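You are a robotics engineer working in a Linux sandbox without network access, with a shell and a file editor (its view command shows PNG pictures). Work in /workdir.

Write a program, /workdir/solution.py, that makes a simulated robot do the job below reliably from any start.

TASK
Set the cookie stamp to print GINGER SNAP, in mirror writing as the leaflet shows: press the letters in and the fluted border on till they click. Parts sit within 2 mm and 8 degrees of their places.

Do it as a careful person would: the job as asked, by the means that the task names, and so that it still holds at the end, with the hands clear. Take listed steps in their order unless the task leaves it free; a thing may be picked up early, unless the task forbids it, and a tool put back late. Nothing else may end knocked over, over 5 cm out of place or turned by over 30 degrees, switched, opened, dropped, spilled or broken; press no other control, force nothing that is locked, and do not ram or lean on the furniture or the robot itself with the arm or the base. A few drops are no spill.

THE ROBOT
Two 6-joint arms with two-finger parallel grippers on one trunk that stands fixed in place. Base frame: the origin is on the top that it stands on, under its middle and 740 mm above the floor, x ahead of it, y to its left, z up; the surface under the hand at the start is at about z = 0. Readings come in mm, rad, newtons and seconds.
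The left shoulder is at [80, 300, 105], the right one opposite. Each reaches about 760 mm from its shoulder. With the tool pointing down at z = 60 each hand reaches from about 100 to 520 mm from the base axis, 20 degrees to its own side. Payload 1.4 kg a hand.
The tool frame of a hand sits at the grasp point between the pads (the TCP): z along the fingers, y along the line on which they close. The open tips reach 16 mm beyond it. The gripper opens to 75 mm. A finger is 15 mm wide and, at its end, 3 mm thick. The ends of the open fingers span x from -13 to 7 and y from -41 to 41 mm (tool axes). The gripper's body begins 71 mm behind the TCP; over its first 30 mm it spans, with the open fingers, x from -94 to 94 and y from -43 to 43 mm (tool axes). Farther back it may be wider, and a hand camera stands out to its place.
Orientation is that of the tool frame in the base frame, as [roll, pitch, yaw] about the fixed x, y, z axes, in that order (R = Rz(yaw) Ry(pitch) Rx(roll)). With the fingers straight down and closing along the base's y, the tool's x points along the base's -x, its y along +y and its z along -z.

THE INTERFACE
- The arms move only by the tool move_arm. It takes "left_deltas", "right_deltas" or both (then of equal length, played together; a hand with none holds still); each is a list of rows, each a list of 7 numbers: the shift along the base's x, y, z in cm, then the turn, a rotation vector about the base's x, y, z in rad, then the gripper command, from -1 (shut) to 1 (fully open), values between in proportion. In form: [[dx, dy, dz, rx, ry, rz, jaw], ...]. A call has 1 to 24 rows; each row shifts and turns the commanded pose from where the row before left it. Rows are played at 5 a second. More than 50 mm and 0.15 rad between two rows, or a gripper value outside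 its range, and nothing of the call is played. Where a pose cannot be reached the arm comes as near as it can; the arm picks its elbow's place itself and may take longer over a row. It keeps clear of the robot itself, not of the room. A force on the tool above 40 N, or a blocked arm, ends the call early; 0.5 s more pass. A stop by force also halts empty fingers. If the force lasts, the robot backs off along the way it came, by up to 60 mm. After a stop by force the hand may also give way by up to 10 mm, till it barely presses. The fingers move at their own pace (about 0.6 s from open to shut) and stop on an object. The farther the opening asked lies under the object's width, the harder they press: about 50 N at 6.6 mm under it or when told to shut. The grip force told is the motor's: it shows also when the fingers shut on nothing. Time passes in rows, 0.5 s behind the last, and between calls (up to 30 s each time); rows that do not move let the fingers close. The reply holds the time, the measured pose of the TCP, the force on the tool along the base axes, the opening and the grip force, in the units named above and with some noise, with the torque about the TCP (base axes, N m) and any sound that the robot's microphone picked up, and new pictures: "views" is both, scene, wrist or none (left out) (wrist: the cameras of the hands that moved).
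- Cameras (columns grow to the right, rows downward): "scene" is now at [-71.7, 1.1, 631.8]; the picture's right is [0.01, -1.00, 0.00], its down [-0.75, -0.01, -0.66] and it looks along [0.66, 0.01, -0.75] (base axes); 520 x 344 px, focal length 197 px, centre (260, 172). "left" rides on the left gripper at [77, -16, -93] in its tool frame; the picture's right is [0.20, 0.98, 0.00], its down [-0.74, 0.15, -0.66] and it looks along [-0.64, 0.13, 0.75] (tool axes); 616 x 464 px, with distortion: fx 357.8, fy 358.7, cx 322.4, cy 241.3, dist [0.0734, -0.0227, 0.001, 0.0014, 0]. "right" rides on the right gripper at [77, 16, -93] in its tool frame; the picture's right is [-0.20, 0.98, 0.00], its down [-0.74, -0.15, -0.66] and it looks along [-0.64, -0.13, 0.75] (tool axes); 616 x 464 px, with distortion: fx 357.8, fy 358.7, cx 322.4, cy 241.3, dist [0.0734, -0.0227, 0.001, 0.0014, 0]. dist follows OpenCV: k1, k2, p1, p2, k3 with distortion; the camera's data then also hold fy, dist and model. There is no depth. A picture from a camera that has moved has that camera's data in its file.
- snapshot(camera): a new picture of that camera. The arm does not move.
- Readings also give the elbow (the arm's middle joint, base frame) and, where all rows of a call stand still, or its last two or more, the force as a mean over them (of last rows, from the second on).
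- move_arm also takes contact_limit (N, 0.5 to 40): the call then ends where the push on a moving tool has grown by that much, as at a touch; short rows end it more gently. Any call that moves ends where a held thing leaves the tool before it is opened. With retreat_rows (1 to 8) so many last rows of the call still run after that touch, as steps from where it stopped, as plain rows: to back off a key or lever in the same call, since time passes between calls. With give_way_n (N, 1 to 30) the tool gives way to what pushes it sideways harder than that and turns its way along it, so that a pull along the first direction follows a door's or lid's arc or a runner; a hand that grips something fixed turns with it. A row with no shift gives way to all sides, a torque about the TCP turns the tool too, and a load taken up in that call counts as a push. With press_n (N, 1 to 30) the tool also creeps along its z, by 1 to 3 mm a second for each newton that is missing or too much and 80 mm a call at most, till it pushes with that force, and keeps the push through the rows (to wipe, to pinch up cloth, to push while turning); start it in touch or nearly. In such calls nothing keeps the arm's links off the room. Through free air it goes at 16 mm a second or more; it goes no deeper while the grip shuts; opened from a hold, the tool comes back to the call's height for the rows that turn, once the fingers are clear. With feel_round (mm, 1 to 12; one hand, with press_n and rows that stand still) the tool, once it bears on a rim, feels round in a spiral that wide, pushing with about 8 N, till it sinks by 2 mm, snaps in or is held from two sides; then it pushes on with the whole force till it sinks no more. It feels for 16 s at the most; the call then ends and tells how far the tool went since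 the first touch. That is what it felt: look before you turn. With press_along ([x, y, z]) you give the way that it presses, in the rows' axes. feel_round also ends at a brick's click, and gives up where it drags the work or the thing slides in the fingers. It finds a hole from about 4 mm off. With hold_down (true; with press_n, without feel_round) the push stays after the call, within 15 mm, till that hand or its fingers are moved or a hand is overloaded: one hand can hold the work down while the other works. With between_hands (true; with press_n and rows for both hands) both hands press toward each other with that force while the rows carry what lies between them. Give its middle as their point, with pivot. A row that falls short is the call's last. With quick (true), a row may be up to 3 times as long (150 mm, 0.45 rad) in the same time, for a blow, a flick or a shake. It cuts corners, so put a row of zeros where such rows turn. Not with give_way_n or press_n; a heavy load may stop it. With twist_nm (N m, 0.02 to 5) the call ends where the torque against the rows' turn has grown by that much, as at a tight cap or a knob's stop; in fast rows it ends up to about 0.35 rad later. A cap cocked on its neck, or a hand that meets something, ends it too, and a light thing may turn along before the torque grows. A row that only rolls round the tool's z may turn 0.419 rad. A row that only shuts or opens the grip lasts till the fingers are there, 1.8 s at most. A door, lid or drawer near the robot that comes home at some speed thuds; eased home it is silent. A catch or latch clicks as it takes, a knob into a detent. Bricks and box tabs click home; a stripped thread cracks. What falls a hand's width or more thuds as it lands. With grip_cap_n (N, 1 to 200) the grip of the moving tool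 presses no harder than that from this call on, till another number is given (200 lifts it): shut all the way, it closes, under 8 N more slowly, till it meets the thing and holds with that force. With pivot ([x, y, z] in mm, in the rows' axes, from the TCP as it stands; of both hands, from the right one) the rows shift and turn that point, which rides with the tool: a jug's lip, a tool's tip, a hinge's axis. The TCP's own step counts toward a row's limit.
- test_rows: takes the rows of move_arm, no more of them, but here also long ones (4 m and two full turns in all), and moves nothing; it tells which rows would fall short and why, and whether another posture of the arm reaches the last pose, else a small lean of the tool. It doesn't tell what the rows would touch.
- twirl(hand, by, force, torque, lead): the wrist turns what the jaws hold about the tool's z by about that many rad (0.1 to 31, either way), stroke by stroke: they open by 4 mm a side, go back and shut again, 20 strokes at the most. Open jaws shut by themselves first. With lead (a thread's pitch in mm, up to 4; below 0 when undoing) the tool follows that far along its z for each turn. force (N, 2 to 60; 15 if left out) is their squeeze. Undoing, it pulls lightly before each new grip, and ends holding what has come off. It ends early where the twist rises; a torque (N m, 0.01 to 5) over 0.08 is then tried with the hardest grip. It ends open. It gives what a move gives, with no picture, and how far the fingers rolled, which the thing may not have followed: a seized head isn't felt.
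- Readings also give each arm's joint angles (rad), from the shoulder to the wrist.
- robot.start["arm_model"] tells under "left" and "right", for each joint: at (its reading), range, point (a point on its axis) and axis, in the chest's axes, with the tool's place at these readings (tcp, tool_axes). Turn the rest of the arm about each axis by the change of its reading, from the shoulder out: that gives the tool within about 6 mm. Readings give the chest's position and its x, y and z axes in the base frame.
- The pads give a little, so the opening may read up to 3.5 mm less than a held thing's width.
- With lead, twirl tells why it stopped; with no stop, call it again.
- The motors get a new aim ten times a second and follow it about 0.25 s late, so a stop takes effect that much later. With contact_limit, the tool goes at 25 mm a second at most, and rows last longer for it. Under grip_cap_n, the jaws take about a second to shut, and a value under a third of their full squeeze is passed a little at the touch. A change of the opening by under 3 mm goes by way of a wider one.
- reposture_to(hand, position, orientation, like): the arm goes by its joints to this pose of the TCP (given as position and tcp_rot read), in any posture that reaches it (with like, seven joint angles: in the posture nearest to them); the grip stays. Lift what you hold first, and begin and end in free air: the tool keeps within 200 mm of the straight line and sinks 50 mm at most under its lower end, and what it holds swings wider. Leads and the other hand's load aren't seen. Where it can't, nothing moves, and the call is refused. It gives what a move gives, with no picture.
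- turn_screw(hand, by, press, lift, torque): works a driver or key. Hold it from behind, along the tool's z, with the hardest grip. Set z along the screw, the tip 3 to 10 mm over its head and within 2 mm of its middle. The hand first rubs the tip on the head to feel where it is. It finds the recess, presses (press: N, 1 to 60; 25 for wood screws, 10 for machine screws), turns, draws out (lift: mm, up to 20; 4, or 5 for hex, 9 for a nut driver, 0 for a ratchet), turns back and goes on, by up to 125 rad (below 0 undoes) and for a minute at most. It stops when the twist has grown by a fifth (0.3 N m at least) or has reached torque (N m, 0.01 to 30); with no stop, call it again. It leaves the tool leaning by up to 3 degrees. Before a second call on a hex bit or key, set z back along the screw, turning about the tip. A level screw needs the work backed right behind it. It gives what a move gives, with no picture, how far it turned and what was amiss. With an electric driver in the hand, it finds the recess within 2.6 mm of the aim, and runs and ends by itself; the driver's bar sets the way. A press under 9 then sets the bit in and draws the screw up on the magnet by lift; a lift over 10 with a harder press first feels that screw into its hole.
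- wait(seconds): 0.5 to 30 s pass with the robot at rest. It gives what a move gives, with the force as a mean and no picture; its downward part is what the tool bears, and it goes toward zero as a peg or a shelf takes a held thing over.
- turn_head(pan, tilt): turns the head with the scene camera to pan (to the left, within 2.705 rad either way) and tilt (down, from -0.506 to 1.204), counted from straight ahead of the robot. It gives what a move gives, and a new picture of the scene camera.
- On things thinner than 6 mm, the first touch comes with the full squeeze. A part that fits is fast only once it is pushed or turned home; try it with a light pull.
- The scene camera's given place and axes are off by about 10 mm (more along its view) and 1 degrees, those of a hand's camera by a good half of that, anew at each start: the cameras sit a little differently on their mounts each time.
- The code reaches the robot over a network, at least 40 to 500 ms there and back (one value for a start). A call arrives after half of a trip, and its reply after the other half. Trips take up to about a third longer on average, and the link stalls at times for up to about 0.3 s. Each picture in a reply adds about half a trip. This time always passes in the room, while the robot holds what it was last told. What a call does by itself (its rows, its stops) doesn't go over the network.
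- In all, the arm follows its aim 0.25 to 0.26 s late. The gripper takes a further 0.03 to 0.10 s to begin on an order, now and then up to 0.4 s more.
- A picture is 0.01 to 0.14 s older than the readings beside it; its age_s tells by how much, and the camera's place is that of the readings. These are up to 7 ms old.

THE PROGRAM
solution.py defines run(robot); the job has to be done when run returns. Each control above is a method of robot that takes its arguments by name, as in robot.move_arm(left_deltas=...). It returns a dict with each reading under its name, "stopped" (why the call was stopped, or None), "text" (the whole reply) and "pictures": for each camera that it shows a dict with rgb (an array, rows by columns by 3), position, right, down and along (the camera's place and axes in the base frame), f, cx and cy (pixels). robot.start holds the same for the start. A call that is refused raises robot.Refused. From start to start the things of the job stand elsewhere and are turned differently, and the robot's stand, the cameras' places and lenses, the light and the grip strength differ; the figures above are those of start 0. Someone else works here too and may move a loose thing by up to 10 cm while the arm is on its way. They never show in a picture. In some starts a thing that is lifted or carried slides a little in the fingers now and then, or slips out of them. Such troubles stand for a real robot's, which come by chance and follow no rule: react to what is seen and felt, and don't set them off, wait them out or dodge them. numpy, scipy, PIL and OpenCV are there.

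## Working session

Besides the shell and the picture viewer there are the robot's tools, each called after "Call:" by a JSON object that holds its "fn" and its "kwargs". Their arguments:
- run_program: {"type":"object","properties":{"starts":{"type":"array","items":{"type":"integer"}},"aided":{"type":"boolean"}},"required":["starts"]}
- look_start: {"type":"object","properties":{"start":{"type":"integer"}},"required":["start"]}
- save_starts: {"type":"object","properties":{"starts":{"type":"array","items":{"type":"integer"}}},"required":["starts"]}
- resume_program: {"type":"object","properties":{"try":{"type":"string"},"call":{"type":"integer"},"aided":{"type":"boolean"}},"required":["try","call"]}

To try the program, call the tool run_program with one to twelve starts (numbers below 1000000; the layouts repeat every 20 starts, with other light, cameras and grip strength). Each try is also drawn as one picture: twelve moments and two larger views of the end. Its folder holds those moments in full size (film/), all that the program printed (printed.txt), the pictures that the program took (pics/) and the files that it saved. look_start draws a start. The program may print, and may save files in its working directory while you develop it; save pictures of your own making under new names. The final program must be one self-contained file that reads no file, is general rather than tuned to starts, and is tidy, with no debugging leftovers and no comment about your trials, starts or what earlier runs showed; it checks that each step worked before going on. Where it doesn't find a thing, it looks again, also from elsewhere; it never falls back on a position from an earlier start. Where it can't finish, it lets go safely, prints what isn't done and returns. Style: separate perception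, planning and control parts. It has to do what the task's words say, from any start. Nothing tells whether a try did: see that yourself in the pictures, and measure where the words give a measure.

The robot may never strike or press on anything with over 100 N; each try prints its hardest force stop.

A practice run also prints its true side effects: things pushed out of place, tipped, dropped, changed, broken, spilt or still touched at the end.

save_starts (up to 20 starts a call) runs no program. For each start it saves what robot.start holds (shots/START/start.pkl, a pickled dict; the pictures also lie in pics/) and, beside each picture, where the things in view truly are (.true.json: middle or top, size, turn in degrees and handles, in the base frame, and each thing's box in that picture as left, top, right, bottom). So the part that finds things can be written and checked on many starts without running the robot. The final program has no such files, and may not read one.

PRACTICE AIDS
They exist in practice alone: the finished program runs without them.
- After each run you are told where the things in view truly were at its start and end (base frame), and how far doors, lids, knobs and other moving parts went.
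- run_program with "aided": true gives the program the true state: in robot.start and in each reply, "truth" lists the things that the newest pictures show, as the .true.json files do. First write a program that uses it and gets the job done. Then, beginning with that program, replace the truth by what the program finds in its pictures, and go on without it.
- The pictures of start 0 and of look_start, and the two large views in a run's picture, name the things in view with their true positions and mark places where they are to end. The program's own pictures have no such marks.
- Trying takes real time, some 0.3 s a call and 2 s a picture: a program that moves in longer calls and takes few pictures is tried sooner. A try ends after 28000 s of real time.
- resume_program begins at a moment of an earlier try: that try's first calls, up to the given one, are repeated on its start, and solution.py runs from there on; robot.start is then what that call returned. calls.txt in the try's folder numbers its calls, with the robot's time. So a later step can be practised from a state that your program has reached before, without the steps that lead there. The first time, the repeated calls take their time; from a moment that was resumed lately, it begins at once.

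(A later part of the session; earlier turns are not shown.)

```bash
cd /workdir; ls; wc -l src/*.py solution.py; cat build.sh; cat devwrap.py
```

```text
__pycache__
ba0.py
bo0.py
bt.py
build.sh
cal0.py
dev_base.py
devwrap.py
e1.py
ed.py
em0.py
em1.py
exp_base.py
fing.py
fr.py
fr2.py
fr3.py
fr4.py
gl0.py
gl1.py
gl2.py
kin.py
lay.py
lf0.py
lg.sh
lib.py
old.py
pics
pp.sh
rep.py
rl.py
rp.py
runs
sheet.py
shots
solution.py
src
src_v1
st0.py
start0
t1.py
t2.py
t3.py
t4.py
t5.py
t6.py
t7.py
t8.py
t9.py
te.py
tmp
tr.py
tv.py
v0.py
v1.py
v2.py
v3.py
v4.py
v5.py
v6.py
vis0.py
zoom.py
   116 src/a_geometry.py
   205 src/b_models.py
   165 src/c_pictures.py
   266 src/d_finders.py
   276 src/e_world.py
   391 src/f_planning.py
   556 src/g_control.py
  2076 solution.py
  4051 total
#!/bin/bash
cd /workdir
if [ "$1" = final ]; then cat src/*.py > solution.py; else cat src/*.py devwrap.py > solution.py; fi
python -m py_compile solution.py && wc -l solution.py


# ---- dev wrapper ----
import time as _time, pickle as _pickle, traceback as _tb, functools as _ft, sys as _sys
np.set_printoptions(suppress=True, linewidth=220, precision=1)
_S = {'depth': 0, 'call': 0, 'clock': 0., 'truth': [], 'file': None, 'job': None, 'last': None}
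def _log(*a):
    print('%4d %5.0f' % (_S['call'], _S['clock']), '  ' * _S['depth'], *a, file=_S['file'], flush=True)
def _p(m):
    return '(%.1f,%.1f,%.1f h%.0f l%.0f)' % (*m[:3, 3], heading(m), lean(m))
def _t(m):
    return '(%.1f,%.1f,%.1f tilt%.0f)' % (*apply(m, TIP * Z), tool_tilt(m))
def _f(v):
    if isinstance(v, Part): return v.name + _p(v.pose)
    if isinstance(v, Pick): return 'Pick %.1f %s %s %s' % (v.cost, v.arm and v.arm.side, _f(v.part), v.grip is not None and _t(v.part.pose @ v.grip))
    if isinstance(v, Put): return 'Put %.1f %s %s' % (v.cost, v.pose is not None and _p(v.pose), v.seat is not None and _p(v.seat))
    if isinstance(v, Fit): return 'Fit %.2f %d %s' % (v.share, v.count, v.pose is not None and _p(v.pose))
    if isinstance(v, np.ndarray): return _p(v) if v.shape == (4, 4) else (str(v) if v.size < 9 else 'arr')
    if isinstance(v, (tuple, list)): return '[' + ' '.join(_f(x) for x in v[:8]) + ']'
    if isinstance(v, (float, np.floating)): return '%.2f' % v
    if isinstance(v, (str, int, bool, np.bool_, np.integer, type(None))): return str(v)
    return '.'
def _trace(owner, name, enter=True, args=True):
    fn = getattr(owner, name) if isinstance(owner, type) else owner[name]
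    @_ft.wraps(fn)
    def wrapped(*a, **k):
        text = name + ' ' + (' '.join(s for s in map(_f, a) if s != '.') if args else '')
        if enter: _log(text)
        _S['depth'] += enter
        try: r = fn(*a, **k)
        finally: _S['depth'] -= enter
        if not enter: _log(text, '->', _f(r))
        elif _f(r) not in ('None', '.'): _log('<-', name, _f(r))
        return r
    setattr(owner, name, wrapped) if isinstance(owner, type) else owner.__setitem__(name, wrapped)
for _n in 'survey calibrate view_stamp pick_up put_down insert press line_up in_seat install finish let_go go_to_view'.split():
    _trace(Job, _n)
for _n in 'choose_pick choose_put'.split(): _trace(Planner, _n, False, False)
_trace(World, 'check_socket', False); _trace(World, 'check_border', False); _trace(World, 'hear', False); _trace(World, 'unseat', False); _trace(Arm, 'push', False); _trace(World, 'forget', False); _trace(ArmModel, 'calibrate', False, False); _trace(Job, 'offset', False, False)
for _n in 'find_tipped find_table_sides'.split(): _trace(globals(), _n, False, False)
def _trouble(self, *a):
    _log('TROUBLE', *a); _S['troubles'] = _S.get('troubles', 0) + 1
Trouble.__init__ = _trouble
_settle = Arm.settle
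def _settled(self, tool, *a, **k):
    c = _S['call']; r = _settle(self, tool, *a, **k); _log('settle', _t(tool), 'err', self.error(tool), 'n', _S['call'] - c, r); return r
Arm.settle = _settled
_lower = Arm.lower
def _lowered(self, tool, heights):
    r = _lower(self, tool, heights); _log('lower', heights, 'err', self.error(raised(tool, heights[-1])), r); return r
Arm.lower = _lowered
class _Cap(BaseException): pass
_CAP = 1100
def _true(name, m):
    if name == 'stamp': key, c = 'stamp block', apply(m, [0, 0, -17])
    elif name == BORDER_NAME: key, c = 'fluted', apply(m, [0, 0, 14])
    else: key, c = 'letter ' + ('' if name == '?' else name.lower() + ' block'), apply(m, [0, 0, 13])
    ts = [t for t in _S['truth'] if key in t['name'] and 'pan' not in t['name']]
    if not ts: return ''
    d = min((c - t['centre'] for t in ts), key=norm)
    return '' if norm(d) < 15 else '!!%.0f' % norm(d)
_observe = World.observe
def _observed(self, picture, held=None):
    t = _time.process_time()
    state = dict(call=picture.call, side=picture.side, camera=picture.camera, solids=picture.solids, leaflet=self.leaflet, sides=self.sides, stamp=self.stamp, filled=set(self.filled),
                 parts=[(p.name, p.pose) for p in self.parts], framed=self.framed, held=held and (held.name, held.pose), tool=_S['job'].arm.tool, truth=_S['truth'], grip=_S['job'].grip)
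    _pickle.dump(state, _S['dump']); _S['dump'].flush()
    _observe(self, picture, held)
    _log('SEE#%d' % picture.call, 'st' + _p(self.stamp) + _true('stamp', self.stamp) if self.stamp_seen is picture else 'nostamp',
         ' '.join(p.name[:2] + '(%.0f,%.0f|%.1f)' % (*p.middle[:2], p.evidence) + _true(p.name, p.pose) for p in self.parts if p.seen is picture), '| known', ''.join(p.name[0] for p in self.parts),
         '| held %s %s grip%s' % (_f(held), held.seen is picture, untwist(inv(DOWN) @ _S['job'].grip) * np.repeat([1, 57.3], 3)) if held else '', '%.1fs' % (_time.process_time() - t))
World.observe = _observed
_placed = Arm.picture
def _placed2(self, shot):
    p = _placed(self, shot); p.call, p.side = shot.data['_call'], self.side; return p
Arm.picture = _placed2
class _Spy:
    def __init__(s, robot): s.robot, s.start, s.Refused = robot, robot.start, robot.Refused
    def __getattr__(s, name):
        def call(**k):
            if _S['call'] > _CAP: raise _Cap()
            r = getattr(s.robot, name)(**k); _S['call'] += 1; r['_call'] = _S['call']
            for d in (r.get('pictures') or {}).values(): d['_call'] = _S['call']
            _S['clock'] = r.get('clock', _S['clock'])
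            if r.get('truth'): _S['truth'] = r['truth']
            _pickle.dump((name, k, {a: b for a, b in r.items() if a not in ('pictures', 'truth')}), _S['replies']); _S['replies'].flush()
            odd = [str(r[x]).split('): ')[-1][:60] for x in ('stopped', 'heard') if r.get(x)] + [x for x in r if 'out of reach' in x]
            if odd or 'press_n' in k:
                h = [x[:-7] for x in k if x.endswith('_deltas')]
                _log('**', name, odd, *[(r[x + '_position'], r[x + '_contact_force'], r[x + '_grip_width']) for x in h], k.get('press_n', ''))
            return r
        return call
_run, _init = run, Job.__init__
def _init2(self, robot): _S['job'] = self; _init(self, robot)
Job.__init__ = _init2
def run(robot):
    _S.update(file=open('log.txt', 'w'), dump=open('looks.pkl', 'wb'), replies=open('replies.pkl', 'wb'))
    _pickle.dump({a: b for a, b in robot.start.items() if a != 'pictures'}, _S['replies'])
    try: _run(_Spy(robot))
    except (Exception, _Cap): _log(_tb.format_exc()); print(_tb.format_exc()[-900:])
    print('clicks', _S['job'].world and _S['job'].world.clicks, 'troubles', _S.get('troubles', 0), 'calls', _S['call'], 'clock', _S['clock'], 'cpu %.0f' % _time.process_time())
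```

```bash
cd /workdir; cat src/a_geometry.py src/b_models.py src/c_pictures.py
```

```text
"""Sets a cookie stamp to print GINGER SNAP: presses in the ten letters, then the fluted border.

Parts: geometry, models of the things, perception, planning, control, and the job itself.
Lengths are in mm. A pose is a 4x4 matrix; a solid is a convex set of planes (n, d), n.p + d <= 0.
"""
from collections import Counter, namedtuple
from functools import cached_property, lru_cache, partial

import cv2
import numpy as np
from scipy.optimize import least_squares
from scipy.spatial import ConvexHull
from scipy.spatial.transform import Rotation

cv2.setNumThreads(1)
inv, norm = np.linalg.inv, np.linalg.norm

# ======================================================================================
# Geometry
# ======================================================================================

X, Y, Z = np.eye(3)


def pose(place=(0, 0, 0), rotation=np.eye(3)):
    place, rotation = np.asarray(place, float), np.asarray(rotation, float)
    matrix = np.zeros(np.broadcast_shapes(place.shape[:-1], rotation.shape[:-2]) + (4, 4))
    matrix[..., :3, :3], matrix[..., :3, 3], matrix[..., 3, 3] = rotation, place, 1
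    return matrix


def shift(x, y, z):
    return pose(np.stack(np.broadcast_arrays(x, y, z), -1))


def spin(axis, degrees):
    angle = np.radians(degrees)[..., None, None]
    cross = np.cross(np.eye(3), axis)
    return pose(rotation=np.eye(3) + np.sin(angle) * cross + (1 - np.cos(angle)) * cross @ cross)


def twist(vector):
    """The pose for a shift and a rotation vector."""
    return pose(vector[:3], cv2.Rodrigues(np.array(vector[3:6], float))[0])


def untwist(matrix):
    return np.concatenate([matrix[..., :3, 3], Rotation.from_matrix(matrix[..., :3, :3]).as_rotvec()], -1)


def apply(matrix, points):
    moved = np.asarray(points, float) @ np.swapaxes(matrix[..., :3, :3], -1, -2)
    return moved + (matrix[:3, 3] if matrix.ndim == 2 else matrix[..., None, :3, 3])


def unit(vectors):
    return vectors / norm(vectors, axis=-1, keepdims=True)


def apart(a, b):
    """Distance and angle (degrees) between two poses."""
    step = untwist(inv(a) @ b)
    return norm(step[:3]), np.degrees(norm(step[3:]))


def lean(matrix):
    """Degrees between a pose's z axis and the vertical."""
    return np.degrees(np.arccos(np.clip(matrix[..., 2, 2], -1, 1)))


def heading(matrix):
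    return np.degrees(np.arctan2(matrix[1, 0] - matrix[0, 1], matrix[0, 0] + matrix[1, 1]))


def levelled(matrix, height=None):
    return shift(*matrix[:2, 3], matrix[2, 3] if height is None else height) @ spin(Z, heading(matrix))


def grid(*axes):
    return np.stack(np.meshgrid(*axes, indexing='ij'), -1).reshape(-1, len(axes)).astype(float)


def steps(reach, step):
    return np.arange(-reach, reach + step / 2, step)


def nudges(reach, step, turn=0, turn_step=1):
    """Level shifts and turns on a grid."""
    x, y, degrees = grid(steps(reach, step), steps(reach, step), steps(turn, turn_step)).T
    return shift(x, y, 0) @ spin(Z, degrees)


def box(low, high):
    return np.r_[np.c_[np.eye(3), np.negative(high)], np.c_[-np.eye(3), low]]


def hull(points):
    return np.unique(ConvexHull(points).equations.round(5), axis=0)


def placed(solid, matrix):
    return solid @ inv(matrix)


def gap(solid, points):
    """How far points lie outside a solid, at least."""
    return (points @ solid[:, :3].T + solid[:, 3]).max(-1)


def behind(solid, points, margin):
    """Which points a solid hides from the origin."""
    slope = points @ solid[:, :3].T
    crossing = (margin - solid[:, 3]) / np.where(slope == 0, 1e-9, slope)
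    return np.where(slope < 0, crossing, 0).max(-1) < np.where(slope < 0, 1, np.minimum(crossing, 1)).min(-1)


# ======================================================================================
# Models of the things
# ======================================================================================
# An edge point is a row: place, direction along the edge, direction out of the shape, and the
# mix of red, green and blue that falls on the way out (none: any change of colour counts).

RED, BLUE, BRIGHT, DARK, ANY = np.array([[.6, -1, 0], [-1, 0, 1], [.33] * 3, [-.33] * 3, [0] * 3])


def edge(start, end, outward, colour, step=2.5, trim=1.0):
    start, end = np.asarray(start, float), np.asarray(end, float)
    length = norm(end - start)
    count = max(1, round(length / step))
    along = (end - start) / length
    places = start + np.outer(trim + (length - 2 * trim) * (np.arange(count) + .5) / count, along)
    return np.c_[places, np.tile(np.r_[along, outward, colour], (count, 1))]


class Block:
    """The twelve edges of a box, each with the two faces that meet in it."""

    def __init__(self, low, high, colour, step):
        low, high = np.array(low, float), np.array(high, float)
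        self.solid, self.corners = box(low, high), grid(*zip(low, high))
        rows, faces = [], []
        for i in range(6):
            for j in range(i + 1, 6):
                if i % 3 != j % 3:
                    pair = self.solid[[i, j]]
                    ends = self.corners[np.abs(self.corners @ pair[:, :3].T + pair[:, 3]).max(1) < 1e-6]
                    rows.append(edge(*ends, pair[:, :3].sum(0), colour, step))
                    faces += [(i, j)] * len(rows[-1])
        self.points, self.faces = np.vstack(rows), np.array(faces)

    def facing(self, eye):
        return self.solid @ np.r_[eye, 1] > 0

    def edges(self, eye, creases=False):
        """The outline as seen from the eye and, if asked, the edges within it."""
        seen = self.facing(eye)[self.faces].sum(1)
        return self.points[seen >= 1 if creases else seen == 1]


# A letter's frame: origin under its middle, x along its 16 mm side, y to the top of the glyph.
BODY_HEIGHT, LETTER_HEIGHT, STROKE = 22.2, 26.0, 1.1
MIDDLE, SIGN = np.array([0, 0, 12.]), np.array([0, 0, 24.1])
BODY = Block((-8.05, -10.05, 1.6), (8.05, 10.05, BODY_HEIGHT - .2), ANY, 1.8)
LETTER = Block((-8, -10, 0), (8, 10, LETTER_HEIGHT), ANY, 8)
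SIGN_SOLID = box((-6.2, -8.2, BODY_HEIGHT), (6.2, 8.2, LETTER_HEIGHT))
STROKES = {
    'A': [[(-5.1, -7.1), (0, 7.1), (5.1, -7.1)], [(-3.3, -2.6), (3.3, -2.6)]],
    'E': [[(-5.1, 7.1), (5.1, 7.1), (5.1, -7.1), (-5.1, -7.1)], [(5.1, .3), (-2.5, .3)]],
    'G': [[(-5, 5.1), (-2.5, 7.1), (2.5, 7.1), (5.1, 4.3), (5.1, -4.3), (2.5, -7.1), (-2.5, -7.1),
           (-5.1, -4.3), (-5.1, -.6), (-.6, -.6)]],
    'I': [[(-3.5, 7.1), (3.5, 7.1)], [(0, 7.1), (0, -7.1)], [(-3.5, -7.1), (3.5, -7.1)]],
    'N': [[(5.1, -7.1), (5.1, 7.1), (-5.1, -7.1), (-5.1, 7.1)]],
    'P': [[(5.1, -7.1), (5.1, 7.1), (-2.4, 7.1), (-5.1, 5), (-5.1, 1.1), (-2.4, -1.1), (5.1, -1.1)]],
    'R': [[(5.1, -7.1), (5.1, 7.1), (-2.5, 7.1), (-5.1, 5.1), (-5.1, 1.6), (-2.5, -.4), (5.1, -.4)],
          [(0, -.4), (-5.1, -7.1)]],
    'S': [[(-5, 5.2), (-2.6, 7.1), (2.6, 7.1), (5.1, 5.1), (5.1, 2.2), (2.6, .4), (-2.6, -.4), (-5.1, -2.2),
           (-5.1, -5.1), (-2.6, -7.1), (2.6, -7.1), (5, -5.2)]],
}
SAME_UPSIDE_DOWN = 'INS'


def on_face(points):
    """Which points in the plane lie on the face that bears the sign."""
    return (np.abs(points) < (7.6, 9.6)).all(-1)


class Glyph:
    """The raised red sign on a letter, in mirror writing."""

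    def __init__(self, lines):
        self.segments = np.array([pair for line in lines for pair in zip(line, line[1:])], float)
        rows = []
        for start, end in np.pad(self.segments, ((0, 0), (0, 0), (0, 1))):
            along = unit(end - start)
            side = np.cross(Z, along)
            for out in (side, -side):
                rows.append(edge(start + STROKE * out, end + STROKE * out, out, RED, 1.3, .2))
            for tip, out in ((start, -along), (end, along)):
                rows.append(np.r_[tip + STROKE * out, side, out, RED])
        rows = np.vstack(rows)
        self.outline = rows[self.distance(rows[:, :2] + .5 * rows[:, 6:8]) > .48]

    def distance(self, points):
        """How far points in the plane lie outside the strokes."""
        start, run = self.segments[:, 0], self.segments[:, 1] - self.segments[:, 0]
        offset = points[..., None, :] - start
        part = np.clip((offset * run).sum(-1) / (run * run).sum(-1), 0, 1)
        return norm(offset - part[..., None] * run, axis=-1).min(-1) - STROKE

    def edges(self, eye):
        """The outline of the red as seen from the eye, and the edges of the body that it leaves free."""
        sight = eye[:2] / max(eye[2] - LETTER_HEIGHT, 1)
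        red = self.outline.copy()
        red[:, 2] = np.where(red[:, 6:8] @ sight > 0, BODY_HEIGHT, LETTER_HEIGHT)
        red[~on_face(red[:, :2] + .5 * red[:, 6:8] + (BODY_HEIGHT - red[:, 2:3]) * sight), 9:] = ANY
        body = BODY.edges(eye)
        rows = np.r_[red, body]
        probe = np.r_[red[:, :2] + .7 * red[:, 6:8], body[:, :2]]
        rise = np.linspace(BODY_HEIGHT, LETTER_HEIGHT, 4) - rows[:, 2:3]
        room = self.distance(probe[:, None] + rise[..., None] * sight).min(1)
        return rows[room > np.repeat([.55, .8], [len(red), len(body)])]


GLYPHS = {name: Glyph(lines) for name, lines in STROKES.items()}

# The border's frame: origin under its middle, y along its length.
BORDER_HEIGHT, HOLE_HALF, WALL_MIDDLE = 28.0, np.array([35.3, 66.2]), np.array([37.2, 68.2])
BORDER = Block((-39.4, -70.4, 1.2), (39.4, 70.4, 29.7), RED, 2.3)
HOLE = Block((*-HOLE_HALF, 4.6), (*HOLE_HALF, BORDER_HEIGHT), RED, 2.3)
WALLS = [box((-39, -70, 0), (-35.4, 70, 28)), box((35.4, -70, 0), (39, 70, 28)),
         box((-39, -70, 0), (39, -66.4, 28)), box((-39, 66.4, 0), (39, 70, 28))]


def rectangle(half, height, step):
    corners = np.c_[np.multiply(half, [(1, 1), (-1, 1), (-1, -1), (1, -1)]), [height] * 4]
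    return np.vstack([np.linspace(a, b, round(norm(b - a) / step), endpoint=False)
                      for a, b in zip(corners, np.roll(corners, 1, 0))])


def border_edges(eye):
    """The border's outline and that of the opening through it."""
    rims = HOLE.points[HOLE.points[:, 5] == 0] * np.r_[[1] * 6, -1, -1, 0, 1, 1, 1]
    other = HOLE.corners[:2, 2].sum() - rims[:, 2:3]
    through = eye + (rims[:, :3] - eye) * (other - eye[2]) / (rims[:, 2:3] - eye[2])
    return np.r_[BORDER.edges(eye), rims[(np.abs(through[:, :2]) < HOLE_HALF - .5).all(1)]]


# The stamp's frame: origin on the middle of its blue plate, x toward the row of six sockets.
STAMP_HEIGHT, SOCKET_DEPTH, SOCKET_HALF = 34.0, 10.0, np.array([10.4, 8.4])
PLATE = Block((-34.86, -65.91, -9.84), (34.86, 65.91, 0), BLUE, 3)
FOOT = box((-50, -80, -STAMP_HEIGHT), (50, 80, -10))
TEXT = 'GINGERSNAP'
SEATS = [shift(x, 20 * i - 10 * (count - 1), -SOCKET_DEPTH) @ spin(Z, -90)
         for x, count in ((19, 6), (-19, 4)) for i in range(count)]
BORDER_SEAT = shift(0, 0, -12)
UNDER_SIGN = box((-8, -10, 0), (8, 10, BODY_HEIGHT - 1.2))


def stamp_edges(eye, filled):
    """The plate's outline, the near rims of the empty sockets and the signs in the filled ones."""
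    rows = [PLATE.edges(eye)]
    for socket, seat in enumerate(SEATS):
        if socket in filled:
            sign = GLYPHS[TEXT[socket]].edges(apply(inv(seat), eye))
            sign = sign[sign[:, 2] >= BODY_HEIGHT][::2]
            rows.append(np.c_[apply(seat, sign[:, :3]), sign[:, 3:6] @ seat[:3, :3].T,
                              sign[:, 6:9] @ seat[:3, :3].T, sign[:, 9:]])
            continue
        centre, half = seat[:3, 3] * [1, 1, 0], np.r_[SOCKET_HALF, 0]
        for out in (X, -X, Y, -Y):
            middle, run = centre + out * half, np.cross(Z, out) * half
            if (eye - middle) @ out > -3:
                rows.append(edge(middle - run, middle + run, -out, BRIGHT, 3.2, 1.5))
    rows = np.vstack(rows)
    for socket in filled:
        rows = rows[~behind(placed(UNDER_SIGN, pose(-eye) @ SEATS[socket]), rows[:, :3] - eye, .8)]
    return rows


# The leaflet's frame: origin under the middle of its front edge, x to the back. It leans back.
LEAFLET_SOLID = hull([(x, y, z) for y in (-212, 212) for x, z in ((0, 0), (153, 267), (195, 0))])
LEAFLET_INK = np.array([[' .+#'.index(cell) for cell in row] for row in (
    '...... ..  .... ... ', '     +. ...... .. ..', '                    ', '.++.    +++.  ...   ',
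    '.####+ .++++. .++++.', '+####+ .+++.. ..++. ', '..+++. .....   .... ', '                    ',
    '.    .        .. ...', ' ..    .#++.  ......', '.++++. +####+.#####+', '.+++++ #####+.#####+',
    '.++##. ..++#..#####+', '.....         ......', '....................')], float).ravel()
LEAFLET_CELLS = apply(spin(Y, 30), grid(np.arange(290, 0, -20), np.arange(190, -200, -20), [0])[:, ::-1])

# The hand, in the tool's frame. FINGER: corners of one finger, y counted from its inner face.
DOWN, TIP, JAW_OPEN = spin(Y, 180), 14.0, 75.0
FINGER = np.array([(6.42, 2.36, 15.04), (6.69, 7.19, -13.04), (7.01, 22.44, -50), (4.88, .03, 14.54),
                   (-6.42, -.35, 12.34), (-37.34, 1.32, -22), (6, 0, -22), (6, 0, -14), (-75, 3, -64),
                   (9, 3, -66), (9, 34, -66)])
PALM = np.r_[grid([-94, -72, 72, 94], steps(43, 17.2), [-71]), grid([-40, 0, 40], [-43, 0, 43], [-71]),
             grid([-94, 0, 100], [-43, 43], [-105]), grid([-50, 50], [-45, 45], [-150, -210])]


def fingers(opening):
    return [(FINGER + Y * opening / 2) * [1, side, 1] for side in (1, -1)]


def finger_edges(opening):
    return np.vstack([edge(corners[a], corners[b], Y * side * out, DARK, 2.2, 1.5)
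                      for corners, side in zip(fingers(opening), (1, -1))
                      for a, b, out in ((0, 1, 1), (1, 2, 1), (3, 4, -1), (4, 5, -1))])


@lru_cache
def hand_solids(opening):
    """What hides things from the hand's own camera."""
    pieces = [0, 1, 3, 4, 5, 6], [1, 2, 5, 7, 8, 9, 10]
    return [hull(corners[piece]) for corners in fingers(opening) for piece in pieces] + [
        box((-94, -45, -140), (10, 45, -62))]


def hand_points(opening):
    """Points on the hand that must keep clear of things."""
    return np.vstack([np.linspace(corners[a], corners[b], count) for corners in fingers(opening)
                      for a, b, count in ((0, 1, 4), (1, 2, 3), (4, 5, 5), (5, 8, 3), (3, 4, 2))] + [PALM])


# ======================================================================================
# Perception
# ======================================================================================

CELL = 2.5
TABLE = np.stack(np.meshgrid(np.arange(20, 700, CELL), np.arange(-700, 700, CELL), [0.], indexing='ij'), -1)[:, :, 0]


class Fit(namedtuple('Fit', 'pose share count')):
    """A fitted pose, with the share and the number of edge points that the picture bears out."""

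    @property
    def merit(self):
        return self.count * self.share ** 2


@lru_cache
def lens_maps(fx, fy, cx, cy, distortion, shape):
    lens = np.array([[fx, 0, cx], [0, fy, cy], [0, 0, 1]])
    u, v = cv2.initUndistortRectifyMap(lens, np.array(distortion), None, lens, shape[::-1], cv2.CV_32FC1)
    return u, v, (u > 3) & (u < shape[1] - 4) & (v > 3) & (v < shape[0] - 4)


def camera_pose(data):
    axes = Rotation.from_matrix(np.transpose([data['right'], data['down'], data['along']]))
    return pose(data['position'], axes.as_matrix())


class Picture:
    """An undistorted picture with the camera's pose and the solids that stand in its view."""

    def __init__(self, data, camera=None, solids=()):
        self.focal = np.array([data['f'], data.get('fy', data['f'])])
        self.centre = np.array([data['cx'], data['cy']])
        rgb = np.asarray(data['rgb'], np.float32)
        u, v, self.valid = lens_maps(*self.focal, *self.centre, tuple(data.get('dist', (0.,) * 5)), rgb.shape[:2])
        self.rgb = np.clip(cv2.remap(rgb, u, v, cv2.INTER_CUBIC, borderMode=cv2.BORDER_REPLICATE), 0, 255)
        camera = camera_pose(data) if camera is None else camera
        self.camera, self.view, self.eye, self.solids = camera, inv(camera), camera[:3, 3], list(solids)

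    @cached_property
    def red(self):
        red, green, blue = cv2.split(self.rgb)
        return np.clip((red + blue - 2 * green) / (red + green + blue + 30) / .18 - .1, 0, 1)

    @cached_property
    def warmth(self):
        """Below zero on the blue plate, well above it on wood."""
        red, _, blue = cv2.split(cv2.GaussianBlur(self.rgb, (0, 0), 1))
        return (red - blue) / (red + blue + 20)

    def distance(self, point):
        return norm(point - self.eye)

    def scale(self, point):
        """Pixels to the mm at a point."""
        return self.focal[0] / max(apply(self.view, point)[2], 50)

    def pixels(self, points):
        local = apply(self.view, points)
        return local[..., :2] / np.maximum(local[..., 2:], 1) * self.focal + self.centre

    def on_level(self, pixels, height):
        """Where the rays through pixels meet a level plane."""
        flat = (pixels - self.centre) / self.focal
        rays = np.concatenate([flat, np.ones_like(flat[..., :1])], -1) @ self.camera[:3, :3].T
        return self.eye + rays * (height - self.eye[2]) / np.minimum(rays[..., 2:], -1e-3)

    def sample(self, image, pixels):
        flat = pixels.reshape(-1, 2).astype(np.float32)
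        padded = np.resize(flat, (len(flat) // 512 + 1, 512, 2))
        values = cv2.remap(image, padded, None, cv2.INTER_LINEAR, borderMode=cv2.BORDER_REPLICATE)
        return values.reshape((-1,) + image.shape[2:])[:len(flat)].reshape(pixels.shape[:-1] + image.shape[2:])

    def sees(self, points, solids=(), margin=.8):
        """Which points lie in the picture with nothing in front of them."""
        pixels = self.pixels(points)
        inside = np.clip(pixels, 0, np.array(self.valid.shape[::-1]) - 1).astype(int)
        seen = self.valid[inside[..., 1], inside[..., 0]] & (np.abs(pixels - inside).max(-1) < 1)
        local = apply(self.view, points)
        seen &= local[..., 2] > 20
        for solid in (*self.solids, *solids):
            seen &= ~behind(solid @ self.camera, local, margin)
        return seen

    def open_to(self, height, solids=(), margin=2):
        """A mask of the pixels whose rays get down to a level."""
        rows, columns = self.valid.shape
        pixels = np.stack(np.meshgrid(np.arange(1.5, columns, 4), np.arange(1.5, rows, 4)), -1)
        seen = self.sees(self.on_level(pixels, height), solids, margin).astype(np.float32)
        return (cv2.resize(seen, (columns, rows)) > .7) * self.valid.astype(np.float32)

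    def from_above(self, image, height):
        """An image laid out on the cells of the table, as if all it shows were at that height."""
        return self.sample(image, self.pixels(TABLE + Z * height))

    def project_edges(self, rows, matrix):
        """Pixels of edge points, and the directions across the edges and out of the shape."""
        pixels = self.pixels(apply(matrix, rows[:, :3]))
        along, out = (self.pixels(apply(matrix, rows[:, :3] + .01 * rows[:, k:k + 3])) - pixels for k in (3, 6))
        across = along[..., ::-1] * [1, -1] / (norm(along, axis=-1, keepdims=True) + 1e-12)
        return pixels, np.where((across * out).sum(-1, keepdims=True) < 0, -across, across)

    def contrast(self, inner, outer, colours):
        """The step between two colours in the mix asked for, relative to their brightness."""
        step = inner - outer
        size = np.where(colours.any(-1), (step * colours).sum(-1), norm(step, axis=-1) * .5)
        return size / ((inner + outer).mean(-1) / 2 + 30)

    def find_edges(self, pixels, across, colours, reach):
        """For each edge point, how far off the edge lies in the picture, and its contrast."""
        steps = np.arange(-reach - 1.5, reach + 1.6, .5)
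        lines = pixels[:, None] + steps[:, None] * across[:, None]
        along = across[:, None, ::-1] * [1, -1]
        profile = sum(self.sample(self.rgb, lines + k * along) for k in (-.8, 0, .8)) / 3
        fall = profile[:, :-4] - profile[:, 4:]
        fall = np.where(colours.any(-1)[:, None], (fall * colours[:, None]).sum(-1), norm(fall, axis=-1))
        steps, rows = steps[2:-2], np.arange(len(pixels))
        best = (fall * np.exp(-.5 * (steps / reach) ** 2))[:, 1:-1].argmax(1) + 1
        a, b, c = (fall[rows, best + k] for k in (-1, 0, 1))
        offset = steps[best] + .5 * np.clip(.5 * (a - c) / np.minimum(a - 2 * b + c, -1e-6), -1, 1)
        return offset, self.contrast(profile[rows, best], profile[rows, best + 4], colours)

    def rate(self, edges, start, poses, solids=(), width=1.0):
        """How well a model's edges, as they look at start, meet the picture's at each of some poses."""
        rows = edges(apply(inv(start), self.eye))
        rows = rows[self.sees(apply(start, rows[:, :3]), solids)]
        if len(rows) < 8:
            return np.zeros(len(poses))
        rows = rows[::len(rows) // 160 + 1]
        across = self.project_edges(rows, start)[1] * max(1.5, width * self.scale(start[:3, 3]))
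        pixels = self.pixels(apply(poses, rows[:, :3]))
        inner, outer = (self.sample(self.rgb, pixels + side * across) for side in (-1, 1))
        return np.clip(self.contrast(inner, outer, rows[:, 9:]), -.1, .25).mean(1)

    def fit(self, edges, start, spread, reach, solids=(), axes=np.eye(3), prior=None):
        """Fits a model's edges to those within reach (mm) in the picture.

        spread tells how far (mm, degrees) along and about the axes it may lie from the prior pose.
        """
        matrix, prior = start, start if prior is None else prior
        weights = np.kron(np.eye(2), axes.T @ prior[:3, :3]) / np.r_[spread[:3], np.radians(spread[3:])][:, None]
        stiffness, widest = weights.T @ weights, reach * self.scale(start[:3, 3])
        for span in [round(r) for r in widest * .65 ** np.arange(8) if r > 2.5] + [2, 2]:
            rows = edges(apply(inv(matrix), self.eye))
            rows = rows[self.sees(apply(matrix, rows[:, :3]), solids)]
            if len(rows) < 8:
                return Fit(matrix, 0, 0)
            pixels, across = self.project_edges(rows, matrix)
            offset, contrast = self.find_edges(pixels, across, rows[:, 9:], span)
            found, target = contrast > .045, pixels + across * offset[:, None]
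            for _ in range(3):
                local = apply(self.view @ matrix, rows[:, :3])
                depth = np.maximum(local[:, 2:], 1)
                miss = ((target - local[:, :2] / depth * self.focal - self.centre) * across).sum(1)
                pull = across * self.focal / depth
                pull = np.c_[pull, -(pull * local[:, :2] / depth).sum(1)] @ (self.view @ matrix)[:3, :3]
                slope = np.c_[pull, np.cross(rows[:, :3], pull)]
                weighted = slope.T * found / ((span / 4) ** 2 + miss ** 2)
                matrix = matrix @ twist(np.linalg.solve(
                    weighted @ slope + stiffness, weighted @ miss - stiffness @ untwist(inv(prior) @ matrix)))
        good = found & (np.abs(miss) < 1)
        return Fit(matrix, good.mean(), good.sum())
```

```bash
cd /workdir; cat src/d_finders.py
```

```text
def climb(rate, best, *stages):
    """Searches level poses on ever finer grids. Returns the best and its rating."""
    for stage in stages:
        poses = best @ nudges(*stage)
        ratings = rate(poses)
        best = poses[ratings.argmax()]
    return best, ratings.max()


def peaks(image, size, least):
    """Places on the table where an image from above, smoothed over size (mm), peaks."""
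    smooth = cv2.GaussianBlur(image, (0, 0), size / CELL / 3)
    top = (smooth > least) & (smooth == cv2.dilate(smooth, np.ones((round(size / CELL) | 1,) * 2)))
    return TABLE[top][np.argsort(-smooth[top])]


def find_mount(shots, mount, opening):
    """Where a hand's camera sits, from the fingers in the mean of its pictures."""
    mean = Picture({**shots[0], 'rgb': np.mean([shot['rgb'] for shot in shots], 0)}, np.eye(4))
    rows, start = finger_edges(opening), inv(mount)
    poses = pose(grid(steps(14, 1.4), steps(14, 1.4), steps(20, 4))) @ start
    best = poses[mean.rate(lambda eye: rows, start, poses, width=1.5).argmax()]
    fit = mean.fit(lambda eye: rows, best, (6, 6, 10, .6, .6, .6), 2.5, prior=start)
    return inv(fit.pose) if fit.share > .45 else mount


def find_table_sides(pictures):
    """How far the wooden top reaches to the left and to the right."""
    places, wood, seen = grid(np.arange(-40, 640, 5), steps(1000, 5), [0]), 0, 1e-6
    for picture in pictures:
        pixels, shown = picture.pixels(places), picture.sees(places)
        warmth, red = picture.sample(picture.warmth, pixels), picture.sample(picture.rgb, pixels)[:, 0]
        typical = shown & (warmth > np.percentile(warmth[shown & (norm(places, axis=1) < 600)], 70))
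        wood += shown * (warmth > .68 * np.median(warmth[typical])) * (red > .55 * np.percentile(red[typical], 75))
        seen += shown
    sides = []
    for beyond in (places[:, 1] - 480, -places[:, 1] - 480):
        index = np.int32(beyond[beyond >= 0]) // 5
        share = np.bincount(index, wood[beyond >= 0]) / (np.bincount(index, seen[beyond >= 0]) + 5)
        sides.append(480 + 5 * np.cumsum(np.minimum(share, .3) - .08).argmax())
    return sides


def find_leaflet(picture, near, *stages):
    """Matches the leaflet's pattern of ink. Returns its pose and the correlation."""
    free = picture.open_to(0)
    blur = partial(cv2.GaussianBlur, ksize=(0, 0), sigmaX=min(6 * picture.scale(apply(near, (60, 0, 100))), 12))
    dark = -blur(picture.rgb.mean(2) * free) / (blur(free) + 1e-3)
    both = np.dstack([dark, free])

    def rate(poses):
        values, seen = np.moveaxis(picture.sample(both, picture.pixels(apply(poses, LEAFLET_CELLS))), -1, 0)
        count = seen.sum(1, keepdims=True) + 1e-6
        a, b = ((v - (v * seen).sum(1, keepdims=True) / count) * seen for v in (values, LEAFLET_INK))
        return (a * b).sum(1) / (norm(a, axis=1) * norm(b, axis=1) + 1e-6) * np.minimum(count[:, 0] / 70, 1)

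    return climb(rate, near, *stages)


def spot_stamp(picture, solids):
    """The rough pose of the largest blue patch, or None."""
    free = picture.open_to(STAMP_HEIGHT, solids)
    cold = np.maximum(.04 - picture.warmth, 0) * free
    coldest = cv2.GaussianBlur(picture.from_above(cold, STAMP_HEIGHT), (0, 0), 12 / CELL).max()
    blue = np.clip(3 * cold / max(coldest, .05) - 1, 0, 1)
    found = peaks(picture.from_above(blue, STAMP_HEIGHT), 90, .12)
    if not len(found):
        return None
    inside = grid(steps(30, 10), steps(60, 12), [-5])
    around = np.r_[rectangle((43, 74), -5, 12), rectangle((55, 86), -5, 12)]
    image, weights = (blue - .25) * free, np.repeat([1, -1], [len(inside), len(around)])

    def rate(poses):
        return picture.sample(image, picture.pixels(apply(poses, np.r_[inside, around]))) @ weights

    return climb(rate, pose(found[0] + Z * STAMP_HEIGHT), (50, 10, 90, 12), (9, 3, 9, 3))[0]


def lock_on(picture, edges, start, spread, solids):
    """Fits a level thing that lies within about 8 mm of start."""
    best, _ = climb(lambda poses: picture.rate(edges, start, poses, solids, 1.2), start, (8, 2, 4.5, 1.5))
    return picture.fit(edges, best, spread, 3, solids)


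def find_stamp(picture, near, filled, solids, slack=1.0):
    """The best fit of the stamp, starting from where it was and from where blue shows."""
    edges, spread = partial(stamp_edges, filled=filled), np.multiply((6, 6, 3, 1, 1, 4), slack)
    starts, spotted = [levelled(near, STAMP_HEIGHT)], spot_stamp(picture, solids)
    if spotted is not None:
        if len(filled) < 4:
            spotted = picture.fit(PLATE.edges, spotted, spread, 10, solids).pose
        starts += [spotted, spotted @ spin(Z, 180)]
    fits = [lock_on(picture, edges, start, spread, solids) for start in starts]
    return max(fits, key=lambda fit: fit.merit * (1 if apart(fit.pose, near)[1] < 90 else .85))


def find_border(picture, near, solids):
    """The best fit of the border, starting from where it was and from where much red shows."""
    spread = (6, 6, 3, 1.5, 1.5, 4)
    fits = [] if near is None else [lock_on(picture, border_edges, near, spread, solids)]
    if fits and fits[0].share > .75 and fits[0].count > 120:
        return fits[0]
    free = picture.open_to(BORDER_HEIGHT, solids)
    rims = np.vstack([rectangle(WALL_MIDDLE, height, 12) for height in (4, BORDER_HEIGHT - 2)])
    for place in peaks(picture.from_above(picture.red * free, 18), 120, .07)[:1]:
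        image = cv2.GaussianBlur((picture.red - .25) * free, (0, 0), 2.5 * picture.scale(place))
        best, _ = climb(lambda poses: picture.sample(image, picture.pixels(apply(poses, rims))).mean(1),
                        pose(place + 3 * Z), (63, 7, 90, 9), (6, 2, 8, 2))
        fits.append(lock_on(picture, border_edges, best, spread, solids))
    return max(fits, key=lambda fit: fit.merit, default=Fit(None, 0, 0))


SIGN_STEP, SIGN_SIZE, SIGN_SLIDE = .75, 39, 8
SIGN_GRID = SIGN_STEP * grid(*[steps(SIGN_SIZE // 2, 1)] * 2, [0])
SIGN_KEYS = [(name, turn) for name in GLYPHS for turn in range(0, 180 if name in SAME_UPSIDE_DOWN else 360, 10)]
SIGN_RISES = np.linspace(BODY_HEIGHT, LETTER_HEIGHT, 6) - SIGN[2]
GLARES = 0, .5, .9


@lru_cache
def sign_masks():
    """Every glyph, and the face that it stands on, at every turn."""
    places = [(name, apply(spin(Z, -turn), SIGN_GRID)[:, :2]) for name, turn in SIGN_KEYS]
    masks = [(np.clip(.5 - GLYPHS[name].distance(points), 0, 1), on_face(points)) for name, points in places]
    return np.float32(masks).swapaxes(0, 1).reshape(2, -1, SIGN_SIZE, SIGN_SIZE)


def sign_match(layers, face, red, seen):
    """How well glyphs, given layer by layer, correlate with patches of red. Glare may pale their tops."""
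    whole, matches = np.max(layers, 0), []
    area = np.maximum(face, whole > .5)
    count, total, squares = area @ seen.T + 1e-3, area @ (red * seen).T, area @ (red ** 2 * seen).T
    for glare in GLARES:
        model = area * (whole - glare * layers[-1])
        mean = model @ seen.T / count
        spread = (model ** 2 @ seen.T - count * mean ** 2 + 5) * (squares - total ** 2 / count + .004 * count)
        matches.append((model @ (red * seen).T - mean * total) / np.sqrt(spread) - .04 * glare)
    return np.max(matches, 0), count / area.sum(-1, keepdims=True)


def likeness(picture, name, matrix, solids):
    """How well a glyph at a pose matches the red there (1: fully), and what share of it is in view."""
    points, eye = grid(steps(12, .6), steps(14, .6), [SIGN[2]]), apply(inv(matrix), picture.eye)
    rays = points[:, :2] + SIGN_RISES[:, None, None] * (eye - points)[:, :2] / max(eye[2] - SIGN[2], 1)
    layers = np.clip(.5 - GLYPHS[name].distance(rays) * picture.scale(matrix[:3, 3]) / 2.5, 0, 1)
    points = apply(matrix, points)
    red, seen = picture.sample(picture.red, picture.pixels(points)), picture.sees(points, solids)
    match, in_view = sign_match(layers, on_face(rays[0]), red, 1. * seen)
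    return match, in_view[0]


class Reading(namedtuple('Reading', 'name fit match in_view')):
    @property
    def score(self):
        return self.match + .4 * self.fit.share

    @property
    def sound(self):
        return self.score > 1.08 and self.fit.share > .62 and self.fit.count > 45 and self.in_view > .75


def read_as(picture, name, start, solids):
    fit = picture.fit(GLYPHS[name].edges, start, (4, 4, 2, .7, .7, 8), 1.6, solids)
    return Reading(name, fit, *likeness(picture, name, fit.pose, solids))


def read_letter(picture, pixel, level, solids):
    """The likeliest readings of an upright letter whose red lies about a pixel, the best first."""
    centre = picture.on_level(pixel, level + SIGN[2])
    span = steps(SIGN_SIZE // 2 + SIGN_SLIDE, 1)
    points = centre + SIGN_STEP * grid(span, span, [0])
    red, seen = (np.lib.stride_tricks.sliding_window_view(np.float32(image).reshape(len(span), -1), (SIGN_SIZE,) * 2)
                 .reshape(-1, SIGN_SIZE ** 2)
                 for image in (picture.sample(picture.red, picture.pixels(points)), picture.sees(points, solids)))
    sight = (picture.eye - centre)[:2] / (picture.eye - centre)[2]
    glyphs, faces = sign_masks()

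    def layer(masks, rise):
        return np.roll(masks, np.round(-sight * rise / SIGN_STEP).astype(int), (1, 2)).reshape(len(masks), -1)

    match, in_view = sign_match([layer(glyphs, rise) for rise in SIGN_RISES], layer(faces, SIGN_RISES[0]), red, seen)
    match *= np.minimum(in_view + .3, 1)
    slides, tried, readings = SIGN_STEP * grid(*[steps(SIGN_SLIDE, 1)] * 2, [0]), [], []
    for index in np.argsort(-match.max(1))[:40]:
        name, turn = SIGN_KEYS[index]
        if len(tried) > 4 or match[index].max() < max(match.max() - .15, .35):
            break
        if not any(name == other and abs((turn - angle + 180) % 360 - 180) < 40 for other, angle in tried):
            tried.append((name, turn))
            start = pose(centre + slides[match[index].argmax()] - SIGN) @ spin(Z, turn)
            readings.append(read_as(picture, name, start, solids))
    return sorted(readings, key=lambda reading: -reading.score)


def read_again(picture, name, near, solids):
    """Looks for a known letter near its last place."""
    rate = partial(picture.rate, GLYPHS[name].edges, near, solids=solids, width=.7)
    return read_as(picture, name, climb(rate, near, (12, 1.5, 4, 4))[0], solids)


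def tipped_edges(eye):
    return BODY.edges(eye, creases=True)


def fit_tipped(picture, free, start, solids):
    """Fits a letter's bare body. Returns the fit, or None where the red near it is not at its sign."""
    tilt = 1.5 if abs(lean(start) - 90) < 6 else 10
    fit = picture.fit(tipped_edges, start, (4, 4, .4, tilt, tilt, 10), 2, solids)
    around = picture.pixels(apply(fit.pose, MIDDLE) + grid(steps(17, 1), steps(17, 1), [0]))
    red = picture.sample(picture.red * free, around) ** 2
    rays = picture.on_level(around, -10) - picture.eye
    on_sign = behind(placed(SIGN_SOLID, pose(-picture.eye) @ fit.pose), rays, 1.5)
    return fit if fit.share > .72 and fit.count > 45 and red @ ~on_sign < 8 + .2 * red.sum() else None


def follow_tipped(picture, free, near, solids):
    """Looks for a tipped letter near its last place."""
    middle = pose(apply(near, MIDDLE))
    poses = middle @ nudges(15, 1.5, 8, 4) @ inv(middle) @ near
    return fit_tipped(picture, free, poses[picture.rate(tipped_edges, near, poses, solids).argmax()], solids)


def find_tipped(picture, free, pixel, level, solids):
    """Finds a letter that lies or leans, with its red about a pixel."""
    for tips in ((90,), (65, 115, 40)):
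        guesses = []
        for turned in (spin(Z, turn) @ spin(axis, tip) for axis in (X, Y) for tip in tips for turn in range(0, 360, 10)):
            sign = apply(turned, SIGN)
            height = level - apply(turned, LETTER.corners)[:, 2].min() + sign[2]
            start = pose(picture.on_level(pixel, height) - sign) @ turned
            poses = nudges(9, 1.5) @ start
            ratings = picture.rate(tipped_edges, start, poses, solids)
            guesses.append((ratings.max(), poses[ratings.argmax()]))
        guesses.sort(key=lambda guess: -guess[0])
        fits = [fit for _, start in guesses[:8] if (fit := fit_tipped(picture, free, start, solids))]
        if fits:
            return max(fits, key=lambda fit: fit.merit)
    return None


def pale_beside(picture, place):
    """Whether something as pale as a letter's body lies beside a red spot."""
    pixels = picture.pixels(place + grid(steps(16, 1), steps(16, 1), [0]))
    blue, red = picture.sample(picture.rgb, pixels)[:, 2], picture.sample(picture.red, pixels)
    return (red > .9).sum() > 8 and np.percentile(blue, 90) > 1.6 * np.median(blue[red > .9]) + 20


def find_held(picture, part, tool, may_slide):
    """Where a part sits between the fingers, or None. It is taken to have slid only if the picture clearly says so."""
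    axes, give, swing = (tool[:3, :3], 2, 12) if part.name == BORDER_NAME else (tool[:3, :3], 1, 36)
    firm, loose = (.6, .3 * give, .6, .5 * give, 1.5, .5), (4, .5 * give, 4, give, 8, give)
    fit = picture.fit(part.edges, part.pose, firm, 1.5, axes=axes)
    if may_slide and fit.share < .8:
        guesses = []
        for turn in steps(swing, swing / 6):
            start = tool @ shift(0, 0, TIP) @ spin(Y, turn) @ shift(0, 0, -TIP) @ inv(tool) @ part.pose
            poses = pose(grid(steps(12, 1.5), [0], steps(12, 1.5)) @ axes.T) @ start
            ratings = picture.rate(part.edges, start, poses)
            guesses.append((ratings.max(), poses[ratings.argmax()]))
        starts = [part.pose] + [start for _, start in sorted(guesses, key=lambda guess: -guess[0])[:3]]
        slid = max((picture.fit(part.edges, start, loose, 2, axes=axes) for start in starts), key=lambda fit: fit.share)
        if slid.share > max(fit.share + .15, .7) and slid.count > 30:
            fit = slid
    return fit.pose if fit.share > .6 and fit.count > 25 else None
```

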